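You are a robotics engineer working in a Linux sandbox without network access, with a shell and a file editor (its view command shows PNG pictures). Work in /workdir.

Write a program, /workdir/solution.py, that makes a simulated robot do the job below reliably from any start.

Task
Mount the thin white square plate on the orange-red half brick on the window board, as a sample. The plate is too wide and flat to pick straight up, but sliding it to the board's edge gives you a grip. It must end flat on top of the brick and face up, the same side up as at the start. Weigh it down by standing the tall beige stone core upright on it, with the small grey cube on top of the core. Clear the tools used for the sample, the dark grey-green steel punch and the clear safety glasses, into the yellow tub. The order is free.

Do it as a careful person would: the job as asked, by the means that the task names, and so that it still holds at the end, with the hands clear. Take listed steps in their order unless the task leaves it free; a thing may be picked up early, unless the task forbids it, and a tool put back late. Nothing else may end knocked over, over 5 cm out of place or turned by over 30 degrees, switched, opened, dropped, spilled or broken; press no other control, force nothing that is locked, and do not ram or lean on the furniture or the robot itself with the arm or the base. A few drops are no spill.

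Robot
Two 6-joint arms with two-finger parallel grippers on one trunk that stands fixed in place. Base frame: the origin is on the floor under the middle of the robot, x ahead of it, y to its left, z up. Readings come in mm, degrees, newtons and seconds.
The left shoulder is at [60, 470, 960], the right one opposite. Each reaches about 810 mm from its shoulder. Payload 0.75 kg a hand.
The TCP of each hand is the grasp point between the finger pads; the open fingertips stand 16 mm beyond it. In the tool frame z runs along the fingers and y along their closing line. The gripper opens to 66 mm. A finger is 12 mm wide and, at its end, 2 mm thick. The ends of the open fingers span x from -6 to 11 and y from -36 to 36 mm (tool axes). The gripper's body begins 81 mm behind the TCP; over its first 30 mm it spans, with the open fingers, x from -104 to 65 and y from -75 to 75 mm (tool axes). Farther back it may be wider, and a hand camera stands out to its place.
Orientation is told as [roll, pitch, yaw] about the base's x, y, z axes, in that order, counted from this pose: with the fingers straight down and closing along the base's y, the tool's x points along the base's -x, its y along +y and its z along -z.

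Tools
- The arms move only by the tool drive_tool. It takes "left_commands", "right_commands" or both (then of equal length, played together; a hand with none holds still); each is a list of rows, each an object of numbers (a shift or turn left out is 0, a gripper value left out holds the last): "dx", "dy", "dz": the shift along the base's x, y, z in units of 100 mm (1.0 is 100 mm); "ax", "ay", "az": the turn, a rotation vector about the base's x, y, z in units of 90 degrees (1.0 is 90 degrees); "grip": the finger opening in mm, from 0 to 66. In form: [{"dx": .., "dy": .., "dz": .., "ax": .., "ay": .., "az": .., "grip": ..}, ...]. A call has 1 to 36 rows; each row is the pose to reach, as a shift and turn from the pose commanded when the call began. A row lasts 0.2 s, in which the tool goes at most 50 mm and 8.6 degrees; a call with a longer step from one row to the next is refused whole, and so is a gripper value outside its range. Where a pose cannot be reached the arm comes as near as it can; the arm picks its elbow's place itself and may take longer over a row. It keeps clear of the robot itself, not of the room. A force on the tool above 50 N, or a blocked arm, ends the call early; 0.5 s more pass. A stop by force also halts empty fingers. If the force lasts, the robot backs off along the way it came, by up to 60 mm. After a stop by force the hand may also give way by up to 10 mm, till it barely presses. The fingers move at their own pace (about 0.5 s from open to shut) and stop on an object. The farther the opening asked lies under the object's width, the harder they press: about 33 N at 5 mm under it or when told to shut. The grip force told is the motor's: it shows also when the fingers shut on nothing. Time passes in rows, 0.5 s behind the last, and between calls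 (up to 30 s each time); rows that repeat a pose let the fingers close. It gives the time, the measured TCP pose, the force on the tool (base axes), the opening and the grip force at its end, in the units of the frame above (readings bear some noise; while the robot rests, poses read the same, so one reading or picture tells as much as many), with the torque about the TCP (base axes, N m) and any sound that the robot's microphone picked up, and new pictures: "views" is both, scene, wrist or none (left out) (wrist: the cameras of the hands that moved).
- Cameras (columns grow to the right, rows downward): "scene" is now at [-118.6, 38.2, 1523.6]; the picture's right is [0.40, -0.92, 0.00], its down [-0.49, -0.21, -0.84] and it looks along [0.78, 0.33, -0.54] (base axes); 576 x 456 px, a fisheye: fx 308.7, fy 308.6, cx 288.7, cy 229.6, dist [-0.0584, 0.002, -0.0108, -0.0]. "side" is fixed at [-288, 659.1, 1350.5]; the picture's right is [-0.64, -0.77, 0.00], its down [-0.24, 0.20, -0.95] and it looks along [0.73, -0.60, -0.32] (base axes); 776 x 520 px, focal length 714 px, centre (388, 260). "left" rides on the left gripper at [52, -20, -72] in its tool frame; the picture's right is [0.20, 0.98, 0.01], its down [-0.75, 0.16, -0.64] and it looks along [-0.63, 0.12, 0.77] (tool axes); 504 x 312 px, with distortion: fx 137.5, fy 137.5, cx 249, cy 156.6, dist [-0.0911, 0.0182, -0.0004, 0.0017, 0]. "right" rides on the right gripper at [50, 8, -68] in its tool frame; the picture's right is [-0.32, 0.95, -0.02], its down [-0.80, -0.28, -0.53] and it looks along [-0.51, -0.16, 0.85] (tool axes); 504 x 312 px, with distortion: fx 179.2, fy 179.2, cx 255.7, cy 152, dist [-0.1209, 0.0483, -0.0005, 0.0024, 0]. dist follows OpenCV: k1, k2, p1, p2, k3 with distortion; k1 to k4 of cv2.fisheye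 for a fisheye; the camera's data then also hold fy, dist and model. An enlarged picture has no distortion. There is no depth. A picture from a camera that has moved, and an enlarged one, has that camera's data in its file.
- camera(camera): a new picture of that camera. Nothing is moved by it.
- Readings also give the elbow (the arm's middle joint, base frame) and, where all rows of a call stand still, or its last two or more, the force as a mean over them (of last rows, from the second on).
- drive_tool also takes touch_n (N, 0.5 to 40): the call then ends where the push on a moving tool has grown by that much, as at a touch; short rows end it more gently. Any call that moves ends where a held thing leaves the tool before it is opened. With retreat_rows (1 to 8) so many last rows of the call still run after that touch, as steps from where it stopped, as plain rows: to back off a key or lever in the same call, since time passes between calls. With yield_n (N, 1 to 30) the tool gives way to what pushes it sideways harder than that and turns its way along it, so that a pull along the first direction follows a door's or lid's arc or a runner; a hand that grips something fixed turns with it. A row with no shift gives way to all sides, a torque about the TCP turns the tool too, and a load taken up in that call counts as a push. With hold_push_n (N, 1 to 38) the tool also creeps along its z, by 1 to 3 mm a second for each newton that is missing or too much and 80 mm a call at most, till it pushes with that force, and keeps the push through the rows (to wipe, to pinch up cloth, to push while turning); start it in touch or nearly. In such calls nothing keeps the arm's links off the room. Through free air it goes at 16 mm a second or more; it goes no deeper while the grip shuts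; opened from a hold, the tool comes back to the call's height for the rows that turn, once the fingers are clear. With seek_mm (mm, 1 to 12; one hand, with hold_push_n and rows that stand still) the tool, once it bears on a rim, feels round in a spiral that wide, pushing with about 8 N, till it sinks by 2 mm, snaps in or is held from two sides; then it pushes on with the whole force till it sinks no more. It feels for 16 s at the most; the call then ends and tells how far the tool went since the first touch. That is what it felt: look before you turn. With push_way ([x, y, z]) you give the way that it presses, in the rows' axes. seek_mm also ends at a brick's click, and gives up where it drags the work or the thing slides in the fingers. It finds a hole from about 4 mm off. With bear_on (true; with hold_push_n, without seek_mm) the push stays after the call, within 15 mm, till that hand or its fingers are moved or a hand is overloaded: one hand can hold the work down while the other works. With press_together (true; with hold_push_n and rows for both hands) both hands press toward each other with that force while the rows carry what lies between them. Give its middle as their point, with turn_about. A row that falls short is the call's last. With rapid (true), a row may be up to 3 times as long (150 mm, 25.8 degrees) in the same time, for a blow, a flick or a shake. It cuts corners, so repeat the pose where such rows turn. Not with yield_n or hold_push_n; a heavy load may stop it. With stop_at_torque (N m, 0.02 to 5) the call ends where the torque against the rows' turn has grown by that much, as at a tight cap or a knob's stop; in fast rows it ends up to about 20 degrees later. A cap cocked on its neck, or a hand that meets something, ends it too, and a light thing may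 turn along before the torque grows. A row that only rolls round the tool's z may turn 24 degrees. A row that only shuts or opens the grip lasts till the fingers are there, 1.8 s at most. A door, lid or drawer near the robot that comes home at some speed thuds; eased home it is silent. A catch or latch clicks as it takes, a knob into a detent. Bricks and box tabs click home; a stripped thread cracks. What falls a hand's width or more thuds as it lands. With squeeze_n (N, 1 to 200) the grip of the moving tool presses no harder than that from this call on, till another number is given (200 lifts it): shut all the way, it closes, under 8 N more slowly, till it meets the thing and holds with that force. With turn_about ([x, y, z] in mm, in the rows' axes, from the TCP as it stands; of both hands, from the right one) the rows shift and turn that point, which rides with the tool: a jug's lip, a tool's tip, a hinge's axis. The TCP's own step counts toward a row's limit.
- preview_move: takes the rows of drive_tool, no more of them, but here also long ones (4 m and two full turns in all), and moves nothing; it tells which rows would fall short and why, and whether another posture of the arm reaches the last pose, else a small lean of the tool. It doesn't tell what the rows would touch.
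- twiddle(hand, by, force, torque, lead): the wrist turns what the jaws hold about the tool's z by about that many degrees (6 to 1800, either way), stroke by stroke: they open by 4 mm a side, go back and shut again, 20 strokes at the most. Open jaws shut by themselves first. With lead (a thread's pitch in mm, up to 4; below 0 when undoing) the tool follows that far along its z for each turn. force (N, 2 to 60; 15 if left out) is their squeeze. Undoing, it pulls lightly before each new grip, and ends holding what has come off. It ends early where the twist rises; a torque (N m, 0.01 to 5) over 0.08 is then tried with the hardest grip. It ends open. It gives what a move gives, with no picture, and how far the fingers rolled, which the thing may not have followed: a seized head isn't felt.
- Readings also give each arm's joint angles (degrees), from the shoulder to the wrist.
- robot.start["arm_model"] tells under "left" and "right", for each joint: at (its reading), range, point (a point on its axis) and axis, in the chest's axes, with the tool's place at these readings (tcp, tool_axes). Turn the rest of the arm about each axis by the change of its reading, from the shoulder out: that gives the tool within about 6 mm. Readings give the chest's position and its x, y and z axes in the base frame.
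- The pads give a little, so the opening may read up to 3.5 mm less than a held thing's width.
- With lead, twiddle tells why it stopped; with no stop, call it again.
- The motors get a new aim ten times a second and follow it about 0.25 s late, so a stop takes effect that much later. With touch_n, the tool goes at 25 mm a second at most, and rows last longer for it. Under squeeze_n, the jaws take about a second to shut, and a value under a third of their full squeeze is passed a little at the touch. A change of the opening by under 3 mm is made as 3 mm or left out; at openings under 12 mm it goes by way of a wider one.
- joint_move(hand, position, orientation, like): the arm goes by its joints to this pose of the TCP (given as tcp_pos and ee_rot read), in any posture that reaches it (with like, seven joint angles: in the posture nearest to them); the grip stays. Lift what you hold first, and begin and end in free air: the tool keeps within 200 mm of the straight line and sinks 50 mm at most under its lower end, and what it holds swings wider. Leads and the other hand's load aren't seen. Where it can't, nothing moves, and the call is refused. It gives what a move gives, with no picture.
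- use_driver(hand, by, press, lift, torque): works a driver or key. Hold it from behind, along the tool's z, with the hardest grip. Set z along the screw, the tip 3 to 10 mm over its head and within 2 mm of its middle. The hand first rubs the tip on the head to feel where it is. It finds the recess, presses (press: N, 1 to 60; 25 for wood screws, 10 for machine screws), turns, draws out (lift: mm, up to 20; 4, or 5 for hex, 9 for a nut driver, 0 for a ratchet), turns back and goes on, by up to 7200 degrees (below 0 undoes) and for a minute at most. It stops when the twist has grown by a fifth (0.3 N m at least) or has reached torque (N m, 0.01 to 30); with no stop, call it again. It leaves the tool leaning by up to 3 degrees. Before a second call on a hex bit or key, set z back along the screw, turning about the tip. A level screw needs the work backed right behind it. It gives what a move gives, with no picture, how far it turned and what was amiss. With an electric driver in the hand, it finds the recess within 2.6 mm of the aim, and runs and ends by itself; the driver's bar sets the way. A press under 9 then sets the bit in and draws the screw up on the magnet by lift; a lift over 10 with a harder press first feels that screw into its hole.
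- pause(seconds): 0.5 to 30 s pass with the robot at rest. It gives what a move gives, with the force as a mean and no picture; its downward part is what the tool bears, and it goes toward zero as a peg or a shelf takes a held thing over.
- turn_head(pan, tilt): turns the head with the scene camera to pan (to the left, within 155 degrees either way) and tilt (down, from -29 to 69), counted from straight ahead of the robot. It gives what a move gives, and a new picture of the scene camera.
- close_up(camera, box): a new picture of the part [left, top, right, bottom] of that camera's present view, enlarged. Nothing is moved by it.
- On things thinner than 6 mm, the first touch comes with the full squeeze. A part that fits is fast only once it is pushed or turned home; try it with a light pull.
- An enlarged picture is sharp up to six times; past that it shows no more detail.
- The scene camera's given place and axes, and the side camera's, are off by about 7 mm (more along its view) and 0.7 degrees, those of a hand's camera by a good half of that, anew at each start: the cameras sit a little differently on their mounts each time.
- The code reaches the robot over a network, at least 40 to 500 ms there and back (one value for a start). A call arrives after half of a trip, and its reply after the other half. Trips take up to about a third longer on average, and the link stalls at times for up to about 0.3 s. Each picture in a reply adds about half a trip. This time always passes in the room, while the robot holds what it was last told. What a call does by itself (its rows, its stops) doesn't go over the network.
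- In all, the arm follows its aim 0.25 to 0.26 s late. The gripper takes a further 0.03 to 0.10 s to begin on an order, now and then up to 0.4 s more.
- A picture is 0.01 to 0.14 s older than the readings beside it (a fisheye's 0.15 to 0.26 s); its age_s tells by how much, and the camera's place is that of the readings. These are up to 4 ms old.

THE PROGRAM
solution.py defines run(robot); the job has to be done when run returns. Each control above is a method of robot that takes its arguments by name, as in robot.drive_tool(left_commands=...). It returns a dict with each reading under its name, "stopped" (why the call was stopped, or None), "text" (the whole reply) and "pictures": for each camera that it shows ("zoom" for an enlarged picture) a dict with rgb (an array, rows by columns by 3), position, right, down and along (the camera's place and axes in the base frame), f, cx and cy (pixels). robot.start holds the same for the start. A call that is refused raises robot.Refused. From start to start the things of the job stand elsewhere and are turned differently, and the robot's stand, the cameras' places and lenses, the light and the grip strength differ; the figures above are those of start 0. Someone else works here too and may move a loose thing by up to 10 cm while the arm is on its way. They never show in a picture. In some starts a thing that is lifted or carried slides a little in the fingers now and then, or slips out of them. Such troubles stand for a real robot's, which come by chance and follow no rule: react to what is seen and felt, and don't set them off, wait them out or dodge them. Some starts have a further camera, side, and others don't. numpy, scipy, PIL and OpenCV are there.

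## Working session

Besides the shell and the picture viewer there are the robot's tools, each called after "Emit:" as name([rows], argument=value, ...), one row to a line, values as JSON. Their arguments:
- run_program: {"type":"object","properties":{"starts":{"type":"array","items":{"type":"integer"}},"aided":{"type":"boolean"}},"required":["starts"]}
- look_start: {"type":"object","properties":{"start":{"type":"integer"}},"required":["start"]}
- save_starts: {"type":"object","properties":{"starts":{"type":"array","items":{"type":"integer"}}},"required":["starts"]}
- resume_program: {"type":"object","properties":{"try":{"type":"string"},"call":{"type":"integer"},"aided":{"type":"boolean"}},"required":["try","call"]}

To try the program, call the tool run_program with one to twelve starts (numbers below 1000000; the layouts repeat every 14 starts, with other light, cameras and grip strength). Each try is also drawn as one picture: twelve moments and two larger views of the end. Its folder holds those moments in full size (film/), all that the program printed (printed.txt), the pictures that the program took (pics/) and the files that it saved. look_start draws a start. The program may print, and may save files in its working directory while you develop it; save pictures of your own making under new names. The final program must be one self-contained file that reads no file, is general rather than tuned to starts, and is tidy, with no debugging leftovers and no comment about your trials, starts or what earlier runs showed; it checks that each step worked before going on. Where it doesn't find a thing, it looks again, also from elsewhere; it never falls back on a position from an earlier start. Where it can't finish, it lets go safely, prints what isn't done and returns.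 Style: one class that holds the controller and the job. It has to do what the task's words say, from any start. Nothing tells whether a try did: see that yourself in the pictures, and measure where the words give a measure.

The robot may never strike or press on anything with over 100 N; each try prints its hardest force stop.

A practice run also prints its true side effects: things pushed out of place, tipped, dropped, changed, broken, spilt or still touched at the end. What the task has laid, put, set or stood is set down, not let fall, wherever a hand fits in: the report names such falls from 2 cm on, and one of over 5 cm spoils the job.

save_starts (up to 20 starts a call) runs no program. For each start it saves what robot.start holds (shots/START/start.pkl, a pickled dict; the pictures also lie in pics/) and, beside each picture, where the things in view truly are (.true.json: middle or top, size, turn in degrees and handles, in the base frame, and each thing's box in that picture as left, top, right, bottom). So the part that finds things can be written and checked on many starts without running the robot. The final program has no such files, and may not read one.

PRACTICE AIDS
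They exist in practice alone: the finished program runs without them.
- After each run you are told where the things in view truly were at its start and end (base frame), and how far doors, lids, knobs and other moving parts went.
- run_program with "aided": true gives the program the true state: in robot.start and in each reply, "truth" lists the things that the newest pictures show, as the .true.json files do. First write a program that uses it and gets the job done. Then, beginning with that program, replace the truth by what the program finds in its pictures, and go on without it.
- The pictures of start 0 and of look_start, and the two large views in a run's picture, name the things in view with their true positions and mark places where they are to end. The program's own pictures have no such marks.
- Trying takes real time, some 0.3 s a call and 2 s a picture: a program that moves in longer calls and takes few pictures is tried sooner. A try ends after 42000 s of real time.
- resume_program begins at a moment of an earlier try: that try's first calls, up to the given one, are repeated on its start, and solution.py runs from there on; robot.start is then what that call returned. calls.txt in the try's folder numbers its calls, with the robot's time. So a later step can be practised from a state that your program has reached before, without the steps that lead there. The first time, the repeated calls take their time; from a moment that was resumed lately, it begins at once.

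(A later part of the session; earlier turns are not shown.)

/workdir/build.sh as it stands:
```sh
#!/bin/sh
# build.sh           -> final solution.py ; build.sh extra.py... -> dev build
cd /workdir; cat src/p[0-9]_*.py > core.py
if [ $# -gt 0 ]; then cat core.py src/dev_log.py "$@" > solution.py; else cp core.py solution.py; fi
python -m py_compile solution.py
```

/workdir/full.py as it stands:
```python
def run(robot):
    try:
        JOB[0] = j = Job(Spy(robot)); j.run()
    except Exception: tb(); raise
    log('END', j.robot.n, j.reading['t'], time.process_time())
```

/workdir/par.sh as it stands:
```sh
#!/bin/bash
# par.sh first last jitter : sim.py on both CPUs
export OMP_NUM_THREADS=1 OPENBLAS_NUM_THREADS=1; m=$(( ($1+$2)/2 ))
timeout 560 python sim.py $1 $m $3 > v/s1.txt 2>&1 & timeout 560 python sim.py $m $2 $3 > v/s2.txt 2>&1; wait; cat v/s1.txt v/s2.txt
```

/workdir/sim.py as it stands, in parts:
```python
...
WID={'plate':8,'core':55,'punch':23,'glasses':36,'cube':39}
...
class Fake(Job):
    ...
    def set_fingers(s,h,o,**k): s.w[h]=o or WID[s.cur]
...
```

```bash
cd /workdir && ./build.sh full.py && ./par.sh 0 11 0 2>&1 | tail -30
```

```text
0 L3 FAIL 173s  | pun l b-93/l15 f-glasses2 e111 G6.6 >b-93/l15 f-punch2 e111 G5.2 z80 s48 r4 >b50/l34 rail-tub6 e117 G5.3 !!the punch stuck between the fingers z80 s48 r4 >b50/l33 rail-tub8 e116 G5.3 !!the punch stuck between the fingers z80 s48 r4 >b50/l33 rail-tub6 e117 G5.3 !!the punch stuck between the fingers RELAY z10 s0 r23 >b48/l15  e93 G8.0 | pun l b48/l30  e93 G8.0 >b48/l30 f-punch2 e93 G6.5 z78 s54 r10 >b40/l24  e115 G5.3 !!the punch stuck between the fingers z78 s54 r10 >b40/l22  e115 G5.3 !!the punch stuck between the fingers z78 s54 r10 >b40/l21  e114 G5.3 !!the punch stuck between the fingers RELAY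 z10 s-0 r35 >b58/l32  e87 G8.4 | pun l b58/l30  e87 G8.3 >b58/l30 f-punch2 e87 G6.8 z78 s54 r
1 L14 FAIL 128s  | pun l b97/l30 f-glasses5 e73 G9.0 >b97/l30 f-punch2 e73 G7.6 z78 s54 r10 >b-40/l23  e114 G5.9 !!the punch stuck between the fingers z78 s54 r10 >b-40/l23  e113 G5.9 !!the punch stuck between the fingers z78 s54 r10 >b-40/l22  e114 G5.9 !!the punch stuck between the fingers RELAY z10 s0 r16 >b-83/l31  e104 G7.8 | pun l b-83/l30  e103 G7.8 >b-83/l30 f-punch2 e104 G6.2 z78 s54 r10 >b40/l25  e112 G6.0 !!the punch stuck between the fingers z78 s54 r10 >b40/l25  e112 G6.0 !!the punch stuck between the fingers z78 s54 r10 >b40/l28  e114 G5.9 !!the punch stuck between the fingers RELAY z10 s0 r16 >b-83/l26  e102 G7.9 | pun l b-83/l30  e103 G7.8 >b-83/l30 f-punch2 e104 G6.2 z78 s54 r10 >b40/l24  e
2 L15 FAIL 156s  | pun l b88/l20 f-glasses4 e58 G9.9 >b88/l20 f-punch2 e58 G8.2 z80 s48 r3 >b30/l26  e87 G8.3 !!the punch stuck between the fingers z80 s48 r3 >b30/l25  e87 G8.3 !!the punch stuck between the fingers z80 s48 r3 >b30/l24  e86 G8.3 !!the punch stuck between the fingers RELAY z10 s0 r21 >b28/l23  e68 G9.9 | pun l b28/l30  e71 G9.8 >b28/l30 f-punch2 e71 G8.0 z78 s54 r10 >b-50/l24  e89 G8.1 !!the punch stuck between the fingers z78 s54 r10 >b-50/l24  e88 G8.2 !!the punch stuck between the fingers z78 s54 r10 >b-50/l25  e89 G8.1 !!the punch stuck between the fingers RELAY z10 s-0 r14 >b28/l28  e70 G9.9 | pun l b28/l30  e71 G9.8 >b28/l30 f-punch2 e71 G8.0 z78 s54 r10 >b-50/l23  e88 G8.2 !!the punch
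5 L19 FAIL 186s  | pun l b89/l30 f-glasses2 e66 G9.3 >b89/l30 f-punch2 e66 G7.8 z78 s54 r10 >b-60/l23  e114 G5.6 !!the punch stuck between the fingers z78 s54 r10 >b-60/l24  e114 G5.6 !!the punch stuck between the fingers z78 s54 r10 >b-60/l23  e114 G5.5 !!the punch stuck between the fingers RELAY z10 s-0 r20 >b42/l32  e93 G8.1 | pun l b42/l30  e93 G8.1 >b42/l30 f-punch2 e92 G6.7 z78 s54 r10 >b-60/l25  e115 G5.6 !!the punch stuck between the fingers z78 s54 r10 >b-60/l24  e115 G5.6 !!the punch stuck between the fingers z78 s54 r10 >b-60/l24  e114 G5.6 !!the punch stuck between the fingers RELAY z10 s0 r20 >b42/l30  e93 G8.1 | pun l b42/l30  e93 G8.1 >b42/l30 f-punch2 e93 G6.6 z78 s54 r10 >b-60/l24  e114 G5.
6 L21 FAIL 127s  | pun l b90/l30 f-glasses9 e83 G8.4 >b90/l30 f-punch2 e83 G7.0 z78 s54 r10 >b-50/l23  e104 G6.6 !!the punch stuck between the fingers z78 s54 r10 >b-50/l21  e103 G6.6 !!the punch stuck between the fingers z78 s54 r10 >b-50/l21  e103 G6.6 !!the punch stuck between the fingers RELAY z10 s-0 r25 >b69/l33  e77 G9.0 | pun l b69/l30  e78 G8.9 >b69/l30 f-punch2 e79 G7.3 z78 s54 r10 >b-50/l24  e105 G6.5 !!the punch stuck between the fingers z78 s54 r10 >b-50/l25  e106 G6.4 !!the punch stuck between the fingers z78 s54 r10 >b-50/l26  e107 G6.4 !!the punch stuck between the fingers RELAY z10 s0 r14 >b79/l27  e73 G9.1 | pun l b79/l30  e72 G9.2 >b79/l30 f-punch2 e71 G7.7 z78 s54 r10 >b-50/l23  e105 G6.
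7 L25 FAIL 140s  | pun l b-96/l20  e80 G9.2 >b-96/l20 f-punch2 e80 G7.5 z80 s48 r3 >b30/l28  e98 G7.4 !!the punch stuck between the fingers z80 s48 r3 >b30/l27  e97 G7.5 !!the punch stuck between the fingers z80 s48 r3 >b30/l27  e97 G7.5 !!the punch stuck between the fingers RELAY z10 s-0 r23 >b-105/l20  e75 G9.6 | pun l b-105/l30  e80 G9.4 >b-105/l30 f-punch2 e80 G7.6 z78 s54 r10 >b30/l26  e96 G7.5 !!the punch stuck between the fingers z78 s54 r10 >b30/l26  e96 G7.6 !!the punch stuck between the fingers z78 s54 r10 >b30/l26  e95 G7.6 !!the punch stuck between the fingers RELAY z10 s0 r20 >b-5/l27  e86 G9.2 | pun l b-5/l30  e87 G9.1 >b-5/l30 f-punch2 e87 G7.3 z78 s54 r10 >b30/l25  e95 G7.6 !!the punch stuck
```

```bash
cd /workdir && cat sim.py && grep -n "def set_fingers" -A22 src/p3_move.py
```

```text
"""Offline kinematic test of planner + job logic: python sim.py first last [jitter]"""
from off import *
import builtins,core,traceback
WID={'plate':8,'core':55,'punch':23,'glasses':36,'cube':39}
import os; WAY=os.environ.get('WAY')
class R:
    class Refused(Exception): pass
def desc(j,p): return 'b%.0f/l%.0f'%(j.heading(p[:3,2]),np.degrees(np.arccos(np.clip(-p[2,2],-1,1))))
def wy(*a):
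    w=why(*a).rsplit(" ",2); return w[0]+w[1] if int(w[1])<10 else ''
class Fake(Job):
    def read_joints(s,h): return s.goals[h]
    def opening(s,h): return s.w[h]
    def follow(s,h,path,pace):
        s.goals[h]=path[-1]-s.joint_errors[h]
        if WAY and pace>20 and len(path)>8 and s.clearance(h,path[3:-3]).min()<10: s.out+=' !%d'%s.clearance(h,path[3:-3]).min()
        if s.too_heavy(h,path): s.out+=' HEAVY'
        if WAY and s.load(h) and pace>20: s.out+=' ~%d,%d,%d'%tuple(s.on_board(s.tool_pose(h,path[-1])))
        if s.load(h)=='core':
            t=np.degrees(np.arccos(np.clip(np.abs((s.tool_pose(h,path)@s.held[h][1])[:,2,2]),0,1))).max()
            if t>6: s.out+=' tilt%.0f'%t
            if path[:,2].min()<42: s.out+=' elb%.0f'%path[:,2].min()
    def set_fingers(s,h,o,**k): s.w[h]=o or WID[s.cur]
    def reset_aim(s,h): pass
    def learn_lags(s,h): pass
    def board_view(s): return None
    def hand_view(s,h): return None
    def refit_load(s,h,v): n,ih=s.held[h]; s.held[h]=n,s.shift(s.rng.normal()*1.5,0,s.rng.normal()*1.5)@s.turn(Y,s.rng.normal())@ih
    def look_again(s,n,v):
        return False
    def evidence_near(s,*a): pass
    def check_still_there(s,*a): pass
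    def confirm(s,n,p,e): return 1,s.shift(*s.rng.normal(size=2)*1.5)@p
    def survey(s):
        for h in SIDES: s.rest(h)
    def feel(s,h,pose,*a):
        s.glide(h,pose); n=s.held[h][0] if h in s.held else 'plate'; q=s.joints(h)
        s.out+=(' z%.0f s%.0f r%.0f'%(s.on_board(pose@s.held[h][1])[2],np.degrees(np.arcsin(np.clip((pose@s.held[h][1])[2,0],-1,1))),s.room_on_way_down(n,(pose@s.held[h][1])[None],('board',n),100,-9)[0]) if n in TOOLS else '')+' >%s %s e%.0f G%.1f'%(desc(s,pose),wy(s,h,pose,GRIPS[n][0] if h in s.held else 28,('board',n,'brick',SUPPORTS.get(n))),q[2],s.strain(h,q,s.load(h)))
    def slide(s,n):
        s.out+=' | SLIDE'; Job.slide(s,n); p=s.things[n]; p[2,3]=s.board[2,3]+s.height_of(n,p); s.out+=' to %s'%s.on_board(p)[:2].round()
    def take_hold(s,n,h,g):
        s.cur=n; q=s.joints_for(h,g); s.out+=' | %s %s %s %s e%.0f G%.1f'%(n[:3]+('%.0f'%s.on_board(g)[2] if n=='core' else ''),h[0],desc(s,g),wy(s,h,g,GRIPS[n][0],('board',n)),q[2],s.strain(h,q,n))+(' @%d,%d'%tuple(s.on_board(g)[:2]) if WAY else ''); return Job.take_hold(s,n,h,g)
    def put(s,h,t):
        if t=='board': s.out+=' RELAY'
        Job.put(s,h,t)
    def push_plate(s,d):
        s.cur='plate'; s.out+=' | push'; Job.push_plate(s,d); d=s.plan[2][-1]; d=d-RUN_UP*d/np.linalg.norm(d); s.things['plate']=s.shift(*(s.rng.normal(size=2)*2))@s.things['plate']; s.out+=' %s %s %s %s'%(np.round(d).astype(int),s.plan[0][0],desc(s,s.plan[1]),wy(s,s.plan[0],s.plan[1],0,('board','plate')))
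    def drag_plate(s,way):
        s.out+=' | drag'; Job.drag_plate(s,way); way=s.plan[2]; s.things['plate']=s.shift(*(way[-1]+s.rng.normal(size=2)*2+(2,0)))@s.things['plate']; s.out+=' %s'%np.round(way[-1]).astype(int)
    def best_touch(s,*a): s.plan=Job.best_touch(s,*a); return s.plan
def layouts():
    try: return pickle.load(open('layouts.pkl','rb'))
    except Exception:
        L=[]
        for c in CALS[1:7]+CALS[8:]:
            j,v,views,T=load(c); L.append((c[14:-8],j.board,j.mounts,{n:np.linalg.inv(j.board)@j.shift(0,0,j.board[2,3]+SIZES[n][2]/2-T[n][2,3])@T[n] for n in T}))
        pickle.dump(L,open('layouts.pkl','wb')); return L
def make(k,jit):
    L=layouts(); tag,board,mounts,T=L[k%len(L)]; rng=np.random.default_rng(k)
    j=job(dict(mounts=mounts,joint_errors={h:np.zeros(6) for h in SIDES},held={},nudges=0,trim=np.zeros(3),known_places={},rng=rng,w={h:66 for h in SIDES},out='',robot=R)); j.__class__=Fake
    j.board=board if not jit else j.shift(rng.normal()*6,rng.normal()*10,rng.uniform(857,874)-865)@j.shift(z=865-L[(k//len(L)+k)%len(L)][1][2,3])@L[(k//len(L)+k)%len(L)][1]
    j.things={n:j.board@T[n] for n in T}
    def move(n,d,a):
        for _ in range(50):
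            r=rng.uniform(*d); p=j.shift(*(j.turn(Z,rng.uniform(0,360))[:2,0]*r))@j.things[n]@j.turn(Z,rng.uniform(-a,a))
            if j.gap(p[None],j.thing_points(n),j.obstacles(('board',n)))[0]>12 and j.on_board(p)[0]>(60 if n=='tub' else 30) and j.on_board(p)[1]>170: j.things[n]=p; return
    if jit:
        for n in T: move(n,(0,12),45 if n in('plate','cube') else 10)
    if jit>1: n=list(T)[k%7]; move(n,(50,100),20); j.out+=' moved '+n
    j.goals={h:j.joints_for(h,j.rest_pose(h)) for h in SIDES}
    return tag,j
if __name__=='__main__':
  for k in range(int(sys.argv[1]),int(sys.argv[2])):
    tag,j=make(k,int(sys.argv[3])); t0=time.time()
    def pr(x): j.out+=' !!'+x[9:]
    core.print=pr; core.MOST_TRIES=8
    try: j.work()
    except Exception: print(traceback.format_exc()[-500:]); break
    print(k,'L'+tag,'OK' if all(j.is_done(n) for n in ORDER) else 'FAIL','%.0fs'%(time.time()-t0),(j.out if not WAY else ' '.join(w for w in j.out.split() if w[0] in '~|!@' or w[:3] in 'pun gla pla cor cub REL HEA til elb'.split()))[:700],flush=True)
325:    def set_fingers(self, hand, opening, **options):
326-        self.drive(hand, [{"grip": float(opening)}] * 2, **options)
327-
328-    def rest_pose(self, hand):
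329-        return (self.shift(REST_X, SHOULDERS[hand][Y], REST_Z) @ self.turn(Z, -70 * SIDES[hand])
330-                @ self.turn(Y, 180))
331-
332-    def reset_aim(self, hand):
333-        """Commands the present aim outright, so that later rows count from a known pose."""
334-        aim = self.aims[hand]
335-        attitude = Rotation.from_matrix((aim @ self.turn(Y, 180))[:3, :3])
336-        angles = attitude.as_euler("xyz", degrees=True)
337-        self.reading = self.robot.joint_move(
338-            hand=hand, position=aim[:3, 3].tolist(), orientation=angles.tolist(),
339-            like=list(self.reading[f"{hand}_joint angles"]))
340-
341-    def draw_back(self, hand):
342-        """Brings a hand to rest while the room is unknown: toward the trunk, then sideways."""
343-        tool = self.tool(hand)
344-        self.glide(hand, self.shift(REST_X - tool[X, 3], 0, REST_Z - tool[Z, 3]) @ tool, 40)
345-        self.reset_aim(hand)
346-        self.glide(hand, self.rest_pose(hand), 40)
347-
```

```bash
cd /workdir && python - <<'E'
s=open('sim.py').read()
s=s.replace("def set_fingers(s,h,o,**k): s.w[h]=o or WID[s.cur]","def set_fingers(s,h,o,**k): s.w[h]=o or (WID[s.cur] if k or h in s.held else 0)")
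open('sim.py','w').write(s)
E
./par.sh 0 11 0 2>&1 | cut -c1-150
```

```text
0 L3 OK 56s  | pun l b-93/l15 f-glasses2 e111 G6.6 >b-93/l15 f-punch2 e111 G5.2 z80 s48 r4 >b50/l34 rail-tub6 e117 G5.3 | gla l b91/l30  e68 G7.8 z89 
1 L14 OK 52s  | pun l b97/l30 f-glasses5 e73 G9.0 >b97/l30 f-punch2 e73 G7.6 z78 s54 r10 >b-40/l23  e114 G5.9 | gla l b-84/l35  e128 G4.6 z89 s90 r3 >
2 L15 OK 45s  | pun l b88/l20 f-glasses4 e58 G9.9 >b88/l20 f-punch2 e58 G8.2 z80 s48 r3 >b30/l26  e87 G8.3 | gla l b80/l30  e63 G8.1 z95 s-85 r2 >b30/
3 L16 OK 40s  | pun l b68/l30  e63 G9.8 >b68/l30 f-punch2 e61 G8.2 z78 s54 r10 >b-60/l24  e91 G8.0 | gla l b68/l30  e85 G7.1 z95 s90 r4 >b30/l63  e108
4 L18 OK 77s  | pun l b109/l10  e60 G9.8 >b109/l10 f-punch2 e60 G8.1 z82 s51 r2 >b-70/l43 rail-tub-1 e97 G7.7 | gla l b96/l30  e68 G7.8 z95 s-90 r4 >b
5 L19 OK 62s  | pun l b89/l30 f-glasses2 e66 G9.3 >b89/l30 f-punch2 e66 G7.8 z78 s54 r10 >b-60/l23  e114 G5.6 | gla l b90/l25  e69 G7.7 z95 s90 r4 >b3
6 L21 OK 34s  | pun l b90/l30 f-glasses9 e83 G8.4 >b90/l30 f-punch2 e83 G7.0 z78 s54 r10 >b-50/l23  e104 G6.6 | gla l b74/l35  e87 G6.9 z89 s-90 r3 >b
7 L25 OK 38s  | pun l b-96/l20  e80 G9.2 >b-96/l20 f-punch2 e80 G7.5 z80 s48 r3 >b30/l28  e98 G7.4 | gla l b84/l30  e72 G7.7 z95 s85 r2 >b30/l54 f-tub
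8 L20 OK 64s  | pun l b98/l30  e80 G8.5 >b98/l30 f-punch2 e80 G7.1 z78 s54 r10 >b40/l26  e119 G5.1 | gla l b93/l30  e82 G7.1 z89 s90 r4 >b40/l61 f-tub
9 L22 OK 39s  | pun l b112/l30  e90 G7.9 >b112/l30 f-punch2 e90 G6.6 z78 s54 r10 >b-40/l23  e110 G6.1 | gla l b97/l35  e122 G4.5 z89 s-90 r3 >b50/l54 
10 L26 OK 64s  | pun l b-81/l35 k-cube5 e102 G8.2 >b-81/l35 f-punch2 e102 G6.5 z80 s-51 r7 >b30/l16 rail-tub9 e92 G7.8 | gla l b-84/l30  e114 G5.6 z95
```

```bash
cd /workdir && cat src/p2_see.py src/p3_move.py
```

```text
    # ---------------------------------------------------------------- pictures

    def told_pose(self, picture):
        axes = np.array([picture["right"], picture["down"], picture["along"]]).T
        return self.make_pose(picture["position"], Rotation.from_matrix(axes))

    @staticmethod
    def lens(f, cx, cy):
        return np.array([[f, 0, cx], [0, f, cy], [0, 0, 1.0]])

    def camera_pose(self, view):
        """Where a view was truly taken from, as far as the calibration tells."""
        camera = view["camera"]
        pose = view["mount"] @ self.mount_errors[camera]
        if camera in SIDES:
            pose = self.tool_pose(camera, view["joints"] + self.joint_errors[camera]) @ pose
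        return pose

    def project(self, view, points):
        rays = self.apply(np.linalg.inv(self.camera_pose(view)), points) @ view["lens"].T
        return np.clip(rays[..., :2] / np.maximum(rays[..., 2:], 1), -9999, 9999)

    def unproject(self, view, pixels, height):
        pose = self.camera_pose(view)
        rays = np.c_[pixels, np.ones(len(pixels))] @ np.linalg.inv(view["lens"]).T @ pose[:3, :3].T
        return pose[:3, 3] + rays * (height - pose[Z, 3]) / rays[:, 2:]

    def covered(self, view, blocks, rim):
        """The pixels of a view that convex blocks cover, with a rim round them."""
        mask = np.zeros(view["rgb"].shape[:2], np.uint8)
        for block in blocks:
            hull = cv2.convexHull(self.project(view, block).round().astype(np.int32))
            cv2.fillConvexPoly(mask, hull, 1)
        return cv2.dilate(mask, np.ones((2 * rim + 1, 2 * rim + 1))) > 0

    def scene_view(self, points):
        """Close-ups of the head camera that take in the points, joined into one picture."""
        head = self.head_picture
        local = self.apply(np.linalg.inv(self.told_pose(head) @ self.mount_errors["scene"]), points)
        rays = local[:, :2] / local[:, 2:]
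        pixels = cv2.fisheye.distortPoints(rays[None], self.lens(head["f"], head["cx"], head["cy"]),
                                           np.array(head["dist"], float))[0]
        limit = np.array(head["rgb"].shape[1::-1]) - 1
        low, high = np.clip(pixels.min(0), 0, limit), np.clip(pixels.max(0), 0, limit)
        count = max(1, round((high[0] - low[0]) / (0.45 * head["f"])))
        cuts = np.linspace(low[0], high[0], count + 1)
        tiles = []
        for left, right in zip(cuts, cuts[1:]):
            box = max(left - 4, 0), low[1], min(right + 4, limit[0]), high[1]
            reply = self.robot.close_up(camera="scene", box=[int(side) for side in box])
            tiles.append(reply["pictures"]["zoom"])
        return self.join(tiles, rays)

    def join(self, tiles, rays):
        f = np.clip(max(tile["f"] for tile in tiles), 1100, 1500)
        lens, size = self.lens(f, *(-f * rays.min(0))), (f * np.ptp(rays, axis=0)).astype(int)
        rgb, seen = np.zeros((size[1], size[0], 3), np.uint8), np.zeros(size[::-1], bool)
        for tile in tiles:
            warp = (lens @ np.linalg.inv(self.lens(tile["f"], tile["cx"], tile["cy"])))[:2]
            inside = cv2.warpAffine(np.ones(tile["rgb"].shape[:2]), warp, size) > 0.999
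            rgb[inside] = cv2.warpAffine(np.asarray(tile["rgb"], np.uint8), warp, size)[inside]
            seen |= inside
        view = {"camera": "scene", "mount": self.told_pose(tiles[0]), "lens": lens, "rgb": rgb}
        for hand in SIDES:
            links = self.link_poses(hand, self.joints(hand))
            blocks = [self.apply(links[link], block)
                      for link, block in self.arm_parts(hand, self.opening(hand))]
            seen &= ~self.covered(view, blocks, 3)
        return {**view, "seen": seen}

    def hand_view(self, hand):
        """A new picture of a hand's camera, redrawn without distortion."""
        picture = self.robot.camera(camera=hand)["pictures"][hand]
        rgb, lens = np.asarray(picture["rgb"], np.uint8), self.lens(220, 300, 220)
        maps = cv2.initUndistortRectifyMap(
            self.lens(picture["f"], picture["cx"], picture["cy"]),
            np.array(picture.get("dist", np.zeros(5)), float), None, lens, (600, 440), cv2.CV_32FC1)
        view = {"camera": hand, "mount": self.mounts[hand], "lens": lens,
                "joints": self.read_joints(hand),
                "rgb": cv2.remap(rgb, *maps, cv2.INTER_CUBIC)}
        seen = cv2.remap(np.ones(rgb.shape[:2]), *maps, cv2.INTER_LINEAR) > 0.999
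        fingers = [self.apply(self.tool(hand), block)
                   for _, block in self.arm_parts(hand, self.opening(hand))[:2]]
        return {**view, "seen": seen & ~self.covered(view, fingers, 5)}

    def plan_view(self, view, frame, xs, ys):
        """What a view shows of a level plane, as seen from above, and where it shows it."""
        x, y = np.meshgrid(xs, ys, indexing="ij")
        points = self.apply(frame, np.dstack([x, y, np.zeros_like(x)]))
        pixels = self.project(view, points).astype(np.float32)
        seen = cv2.remap(view["seen"].astype(np.uint8), pixels, None, cv2.INTER_NEAREST) > 0
        return cv2.remap(view["rgb"], pixels, None, cv2.INTER_CUBIC), seen

    # ---------------------------------------------------------------- keeping clear

    @staticmethod
    def surface_points(block, spacing):
        block = block.reshape(2, 2, 2, 3)
        lengths = [np.linalg.norm(np.diff(block, axis=axis), axis=-1).max() for axis in range(3)]
        weights = [np.linspace((1, 0), (0, 1), int(length / spacing) + 2) for length in lengths]
        grid = np.einsum("ai,bj,ck,ijkl->abcl", *weights, block)
        outer = np.ones(grid.shape[:3], bool)
        outer[1:-1, 1:-1, 1:-1] = False
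        return grid[outer]

    def tub_content(self):
        return {name: self.floor_of("tub") @ pose for name, pose in self.cleared.items()
                if "tub" in self.things}

    def obstacles(self, ignore=()):
        """Name, pose and half size of all that an arm may meet."""
        boxes = [("table", np.eye(4), OWN_TABLE)]
        boxes += [(name, self.board, box) for name, box in ROOM.items()]
        if not self.things:
            boxes.append(("things", self.board, UNSURVEYED))
        found = [(name, frame @ self.shift(*np.mean(box, 0)), np.ptp(box, axis=0) / 2)
                 for name, frame, box in boxes]
        found += [(name, pose, np.array(SIZES[name]) / 2)
                  for name, pose in {**self.things, **self.tub_content()}.items()]
        return [obstacle for obstacle in found if obstacle[0] not in ignore]

    def gap(self, poses, points, obstacles, enough=40):
        """For each pose, the least distance from its points to the obstacles, up to enough."""
        gaps = np.full(len(poses), float(enough))
        middle = points.mean(0)
        radius = np.linalg.norm(points - middle, axis=1).max()
        for name, pose, half in obstacles:
            local = np.linalg.inv(pose) @ poses
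            near = self.distance(name, half, self.apply(local, [middle]))[:, 0] - radius < gaps
            if near.any():
                distances = self.distance(name, half, self.apply(local[near], points))
                gaps[near] = np.minimum(gaps[near], distances.min(1))
        return gaps

    @staticmethod
    def distance(name, half, points):
        """The signed distance of points in an obstacle's frame from its surface."""
        x, y, z = np.moveaxis(points, -1, 0)
        if name == "core":
            beyond = [np.hypot(x, y) - half[X]]
        elif name == "punch":
            beyond = [np.abs(x) - half[X], np.hypot(y, z) - np.interp(x, (-91, -52), (3, 12))]
        elif name == "tub":
            radius = np.interp(z, (-half[Z], half[Z]), (TUB_FOOT_RADIUS, half[X]))
            beyond = [np.abs(np.hypot(x, y) - radius + TUB_WALL / 2) - TUB_WALL / 2]
        else:
            beyond = [np.abs(x) - half[X], np.abs(y) - half[Y]]
        beyond = np.array(beyond + [np.abs(z) - half[Z]])
        return np.sqrt((np.maximum(beyond, 0) ** 2).sum(0)) + np.minimum(beyond.max(0), 0)

    def thing_points(self, name):
        if name == "glasses":
            half = np.array(SIZES[name]) / 2
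            return self.surface_points(self.corners(-half, half), 12)
        points = self.edge_models[name][0]
        return points[::len(points) // 250 + 1]

    def leeway(self, hand, joints):
        """How far postures are from the nearest joint limit."""
        angles = joints - self.joint_errors[hand]
        return np.minimum(angles - JOINT_LIMITS[0], JOINT_LIMITS[1] - angles).min(-1)

    def clearance(self, hand, joints, opening=None, touching=()):
        """The room round the arm in each posture. Fingers and load may touch some obstacles."""
        links = self.link_poses(hand, joints)
        everything, others = self.obstacles(), self.obstacles(touching)
        parts = self.arm_parts(hand, self.opening(hand) if opening is None else opening)
        gaps = [self.gap(links[3], self.surface_points(block, 9), others) for _, block in parts[:2]]
        for link, block in parts[2:]:
            spacing, padding = (16, 2) if link == 3 else (30, 10)
            points = self.surface_points(block, spacing)
            gaps.append(self.gap(links[link], points, everything, 40 + padding) - padding)
        if hand in self.held and opening is None:
            name, in_hand = self.held[hand]
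            sagged = self.shift(z=-SAG * WEIGHTS[name]) @ links[3] @ in_hand
            gaps.append(self.gap(sagged, self.thing_points(name), others))
        return np.min(gaps, 0)

    @staticmethod
    def difference(start, end):
        """The shift and the turn, as a rotation vector, that lead from poses to other poses."""
        turn = Rotation.from_matrix(end[..., :3, :3] @ np.swapaxes(start[..., :3, :3], -1, -2))
        return end[..., :3, 3] - start[..., :3, 3], turn.as_rotvec(degrees=True)

    def line(self, start, end, spacing=8):
        """Poses along the straight way between two poses."""
        offset, turn = self.difference(start, end)
        count = int(max(np.linalg.norm(offset), 3 * np.linalg.norm(turn)) / spacing) + 2
        shares = np.linspace(0, 1, count)[:, None]
        poses = self.shift(*(start[:3, 3] + shares * offset).T)
        turns = Rotation.from_rotvec(shares * turn, degrees=True)
        poses[:, :3, :3] = turns.as_matrix() @ start[:3, :3]
        return poses

    def between(self, hand, start, end):
        """Postures from one to another: a load goes straight if it can, else by the joints."""
        if hand in self.held:
            line = self.line(*self.tool_pose(hand, np.array([start, end])))
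            path = np.vstack([start, self.postures(hand, line[1:-1], start, self.load(hand)), end])
            if np.abs(np.diff(path, axis=0)).max() < 12 and self.leeway(hand, path).min() > 0:
                return path
        return np.linspace(start, end, int(np.abs((end - start) * JOINT_LEVERS).sum() / 14) + 2)

    def vias(self, hand, ends):
        """Clear postures to pass between two others: raised, drawn back or folded ones."""
        direct = self.between(hand, *ends)
        anchors = self.tool_pose(hand, direct[[0, len(direct) // 4, len(direct) // 2, -1]])
        back, up = self.combinations((-80, -40, 0, 22, 50, 110, 180), (0, 30, 65, 100, 135, 200))
        poses = [*(self.shift(-back, 0, up)[:, None] @ anchors), anchors @ self.shift(z=-70)]
        vias = self.postures(hand, np.vstack(poses), ends[0], self.load(hand))
        if hand not in self.held:
            folded = np.tile(FOLDED, (16, 1))
            folded[:, 0], folded[:, 5] = self.combinations((*ends[:, 0], 45, 80),
                                                           (*ends[:, 5], 0, 120))
            vias = np.vstack([vias, folded])
        vias = vias[self.leeway(hand, vias) > 4]
        return vias[self.clearance(hand, vias) > 10]

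    def too_heavy(self, hand, path):
        """Tells whether the shoulder would have to rise on a path where it can't."""
        strained = self.strain(hand, path[1:], self.load(hand)) > MOST_STRAIN + 0.2
        return np.minimum(np.diff(path[:, 1]), 0)[strained].sum() < -0.7

    def hazards(self, hand, nodes):
        """For each pair of postures, how much the way between them is over things or the edge."""
        spots = self.on_board(self.tool_pose(hand, nodes))
        x, y, _ = np.linspace(spots[:, None], spots, 7).reshape(-1, 3).T
        room = self.gap(self.board @ self.shift(x, y), np.array([(0, 0, 5)]),
                        self.obstacles((*ROOM, "table", "tub")))
        hazards = (np.maximum(120 - x, 0) / 50) ** 2 + (40 - room) / 8
        return hazards.reshape(7, len(nodes), -1).mean(0)

    def toll(self, hand, leg, ends, at_ends):
        """What a leg costs for being tight. Near the route's ends it may be as tight as they."""
        room = self.clearance(hand, leg)
        away = np.linalg.norm((leg[:, None] - ends) * JOINT_LEVERS, axis=-1)
        for margin, toll in () if self.too_heavy(hand, leg) else TOLLS.items():
            if (room >= np.minimum((at_ends - 2 + margin * away / 250).min(1), margin)).all():
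                return toll
        return np.inf

    def route(self, hand, goal):
        """The legs of a short, clear way to a posture. A load keeps over bare board if it can."""
        ends, legs = np.array([self.goal(hand), goal]), {}
        nodes, at_ends = np.vstack([ends, self.vias(hand, ends)]), self.clearance(hand, ends)
        weights = 1 + self.hazards(hand, nodes) if hand in self.held else 1
        costs = 30 + weights * np.linalg.norm((nodes[:, None] - nodes) * JOINT_LEVERS, axis=-1)
        while True:
            lengths, previous = dijkstra(costs, indices=0, return_predecessors=True)
            if np.isinf(lengths[1]) or at_ends[1] < -3:
                raise self.Setback(f"the {hand} arm has no clear way")
            chain = [1]
            while chain[0] != 0:
                chain.insert(0, previous[chain[0]])
            pairs = list(zip(chain, chain[1:]))
            new = next((pair for pair in pairs if pair not in legs), None)
            if new is None:
                return [legs[pair] for pair in pairs]
            legs[new] = self.between(hand, *nodes[list(new)])
            costs[new] += self.toll(hand, legs[new], ends, at_ends)

    # ---------------------------------------------------------------- moving

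    def load(self, hand):
        return self.held[hand][0] if hand in self.held else None

    def joint_loads(self, hand, joints, load):
        """For each joint, 1 and gravity's torque about it in N m: what its lag depends on."""
        upper, fore, wrist, tool = self.link_poses(hand, joints)
        masses = [(0.9, fore), (0.8, wrist), (0.35 + WEIGHTS.get(load, 0), tool)]
        axes = [(upper, Y, 0), (upper, Y, 1), (fore, Y, 1), (fore, X, SIDES[hand]), (wrist, Y, 1),
                (tool, Z, 0)]
        loads = np.ones(np.shape(joints) + (2,))
        for joint, (link, axis, sign) in enumerate(axes):
            lever = sum(mass * (at - link)[..., :3, 3] for mass, at in masses[joint // 2:])
            torque = np.cross(lever, (0, 0, -9.81e-3))
            loads[..., joint, 1] = sign * (torque * link[..., :3, axis]).sum(-1)
        return loads

    def strain(self, hand, joints, load):
        """Gravity's torque on the shoulder. A load counts for more as the elbow gets straight."""
        stretch = np.maximum(56 - joints[..., 2], 0) / 4
        return self.joint_loads(hand, joints, load)[..., 1, 1] + stretch * WEIGHTS.get(load, 0)

    def postures(self, hand, poses, start, load):
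        """Joint angles for tool poses, coming from a start with a load.

        Where the shoulder would have to rise and can't, the hand swings about the vertical instead.
        """
        joints = self.joints_for(hand, poses)
        stuck = (self.strain(hand, start, load) > MOST_STRAIN) & (joints[..., 1] < start[..., 1])
        if not stuck.any():
            return joints
        local = np.linalg.inv(self.base_errors[hand]) @ poses
        tcp, along = local[..., :3, 3] - SHOULDERS[hand], HAND * local[..., :3, Z]
        elbow = self.turn(Y, start[..., 1])[..., :3, :3] @ UPPER_ARM
        drop = np.clip((elbow - tcp + along)[..., Z], -FOREARM, FOREARM)
        crook = self.corner(*np.linalg.norm([tcp[..., :2], along[..., :2]], axis=-1),
                            elbow[..., X] + np.sqrt(FOREARM ** 2 - drop ** 2))
        bearing = self.heading(tcp) + SIDES[hand] * np.sign(start[..., 3] - 15) * crook
        place = self.shift(*np.moveaxis(poses[..., :3, 3], -1, 0))
        swung = place @ self.turn(Z, bearing - self.heading(along)) @ np.linalg.inv(place) @ poses
        return np.where(stuck[..., None], self.joints_for(hand, swung), joints)

    def send(self, hand, aims, **options):
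        """Commands tool poses in turn, with more rows where a step is too long for one."""
        poses = [self.aims[hand]]
        for aim in aims:
            offset, turn = self.difference(poses[-1], aim)
            too_long = np.linalg.norm(offset) > 49 or np.linalg.norm(turn) > 8
            poses += list(self.line(poses[-1], aim, 22)[1:]) if too_long else [aim]
        poses = np.array(poses[1:])
        while len(poses):
            offsets, turns = self.difference(self.aims[hand], poses[:36])
            fits = np.linalg.norm(np.diff(turns, axis=0), axis=1) < 8.5
            count = 1 + int(np.cumprod(fits).sum())
            rows = [dict(zip(("dx", "dy", "dz", "ax", "ay", "az"), map(float, row)))
                    for row in np.c_[offsets / 100, turns / 90][:count]]
            self.aims[hand], poses = poses[count - 1], poses[count:]
            self.drive(hand, rows, **options)

    def drive(self, hand, rows, **options):
        """Sends rows. After a stop, the arm is aimed anew at where it has got to."""
        self.reading = self.robot.drive_tool(**{f"{hand}_commands": rows}, **options)
        reason = self.reading["stopped"]
        if reason:
            self.goals[hand], self.slack[hand] = self.read_joints(hand), np.full(6, 0.5)
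            self.trim = np.zeros(3)
            self.aims[hand] = self.aim_for(hand, self.goal(hand))
            self.attempt(self.reset_aim, hand)
            raise self.Setback(f"the {hand} arm was stopped: {reason}")

    def goal(self, hand):
        """The posture that an arm was last meant to take."""
        return self.goals[hand] + self.joint_errors[hand]

    def follow(self, hand, path, pace):
        """Moves along postures at up to pace mm a row."""
        offsets, turns = self.difference(*self.tool_pose(hand, np.array([path[:-1], path[1:]])))
        steps = np.max([np.linalg.norm(offsets, axis=1), 5.5 * np.linalg.norm(turns, axis=1),
                        4 * np.abs(np.diff(path, axis=0)).max(1)], 0)
        marks = np.r_[0, np.cumsum(steps + 1e-6)]
        times = np.linspace(0, 1, int(1.5 * marks[-1] / pace) + 3)[1:]
        eased = marks[-1] * times ** 2 * (3 - 2 * times)
        targets = np.transpose([np.interp(eased, marks, angles) for angles in path.T])
        self.send(hand, [self.aim_for(hand, target) for target in targets])

    def aim_for(self, hand, joints):
        """Makes a posture the arm's goal, and gives the pose to command: ahead by each joint's lag.

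        A joint's slack goes from 0, while its angle falls, to 1, while it rises.
        """
        slack, load = self.slack[hand], self.load(hand)
        slack[:] = np.clip(slack + (joints - self.goal(hand)) * JOINT_LEVERS / 1.2, 0, 1)
        if self.strain(hand, joints, load) > MOST_STRAIN + 0.2:
            slack[1] = 1
        self.goals[hand] = joints - self.joint_errors[hand]
        falling, rising = (self.lags[hand] * self.joint_loads(hand, joints, load)).sum(-1)
        pose = self.tool_pose(hand, self.goals[hand] - falling - slack * (rising - falling))
        return np.linalg.inv(self.base_errors[hand]) @ self.shift(*self.trim) @ pose

    def learn_lags(self, hand):
        """Corrects the lags by what the arm, in free air, misses its goal by."""
        loads, slack = self.joint_loads(hand, self.goal(hand), self.load(hand)), self.slack[hand]
        miss = np.clip(self.joints(hand) - self.goal(hand), -1.5, 1.5) * [slack == 0, slack == 1]
        self.lags[hand] += 0.5 * loads * (miss / (loads ** 2).sum(1))[..., None]

    def miss(self, hand, pose):
        offset, turn = self.difference(self.tool(hand), pose)
        return np.linalg.norm(offset) + np.linalg.norm(turn)

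    def glide(self, hand, pose, pace=10):
        """Moves the tool straight to a pose."""
        start = self.goal(hand)
        line = self.line(self.tool_pose(hand, start), pose)
        path = np.vstack([start, self.postures(hand, line[1:], start, self.load(hand))])
        if np.abs(np.diff(path, axis=0)).max() > 25:
            raise self.Setback(f"the {hand} arm can't go straight there")
        self.follow(hand, path, pace)

    def close_in(self, hand, poses):
        """Glides through poses, trimming its aim by what it misses them by."""
        for pose in poses:
            for _ in range(3):
                self.glide(hand, pose)
                miss = (pose - self.tool(hand))[:3, 3]
                self.trim = np.clip(self.trim + 0.75 * miss, -12, 12)
                left = np.linalg.norm([miss[X], miss[Y], min(miss[Z], 0)])
                if left < 2.5:
                    break
            if left > 7:
                raise self.Setback(f"something is in the {hand} hand's way")

    @staticmethod
    def overtravel(hand, pose, force):
        """How far below a pose the soft arm has to aim to press down with a force in N."""
        reach = np.linalg.norm(pose[..., :2, 3] - SHOULDERS[hand][:2], axis=-1)
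        return 1.5 + force * (reach / 640) ** 2

    def feel(self, hand, pose, above=7, below=16):
        """Lowers the tool in small steps from above a pose till it bears on something."""
        self.close_in(hand, self.shift(z=np.array([above + 11, above])) @ pose)
        firm = self.overtravel(hand, pose, 3.5)
        for height in np.arange(above, -below - firm, -max(0.7 * firm, 2.5))[1:]:
            self.glide(hand, self.shift(z=height) @ pose)
            reached = self.tool(hand)[Z, 3] - pose[Z, 3]
            if reached - height > firm + (2 if reached > 3 else 0):
                return
        raise self.Setback(f"the {hand} hand met nothing to bear on")

    def travel(self, hand, pose):
        """Moves the tool to a pose by a clear way."""
        self.trim = np.zeros(3)
        for leg in self.route(hand, self.postures(hand, pose, self.goal(hand), self.load(hand))):
            self.follow(hand, leg, 24 if hand in self.held else 40)
            self.learn_lags(hand)

    def set_fingers(self, hand, opening, **options):
        self.drive(hand, [{"grip": float(opening)}] * 2, **options)

    def rest_pose(self, hand):
        return (self.shift(REST_X, SHOULDERS[hand][Y], REST_Z) @ self.turn(Z, -70 * SIDES[hand])
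                @ self.turn(Y, 180))

    def reset_aim(self, hand):
        """Commands the present aim outright, so that later rows count from a known pose."""
        aim = self.aims[hand]
        attitude = Rotation.from_matrix((aim @ self.turn(Y, 180))[:3, :3])
        angles = attitude.as_euler("xyz", degrees=True)
        self.reading = self.robot.joint_move(
            hand=hand, position=aim[:3, 3].tolist(), orientation=angles.tolist(),
            like=list(self.reading[f"{hand}_joint angles"]))

    def draw_back(self, hand):
        """Brings a hand to rest while the room is unknown: toward the trunk, then sideways."""
        tool = self.tool(hand)
        self.glide(hand, self.shift(REST_X - tool[X, 3], 0, REST_Z - tool[Z, 3]) @ tool, 40)
        self.reset_aim(hand)
        self.glide(hand, self.rest_pose(hand), 40)

    def rest(self, hand):
        if self.miss(hand, self.rest_pose(hand)) > 40:
            self.travel(hand, self.rest_pose(hand))
            self.reset_aim(hand)
```

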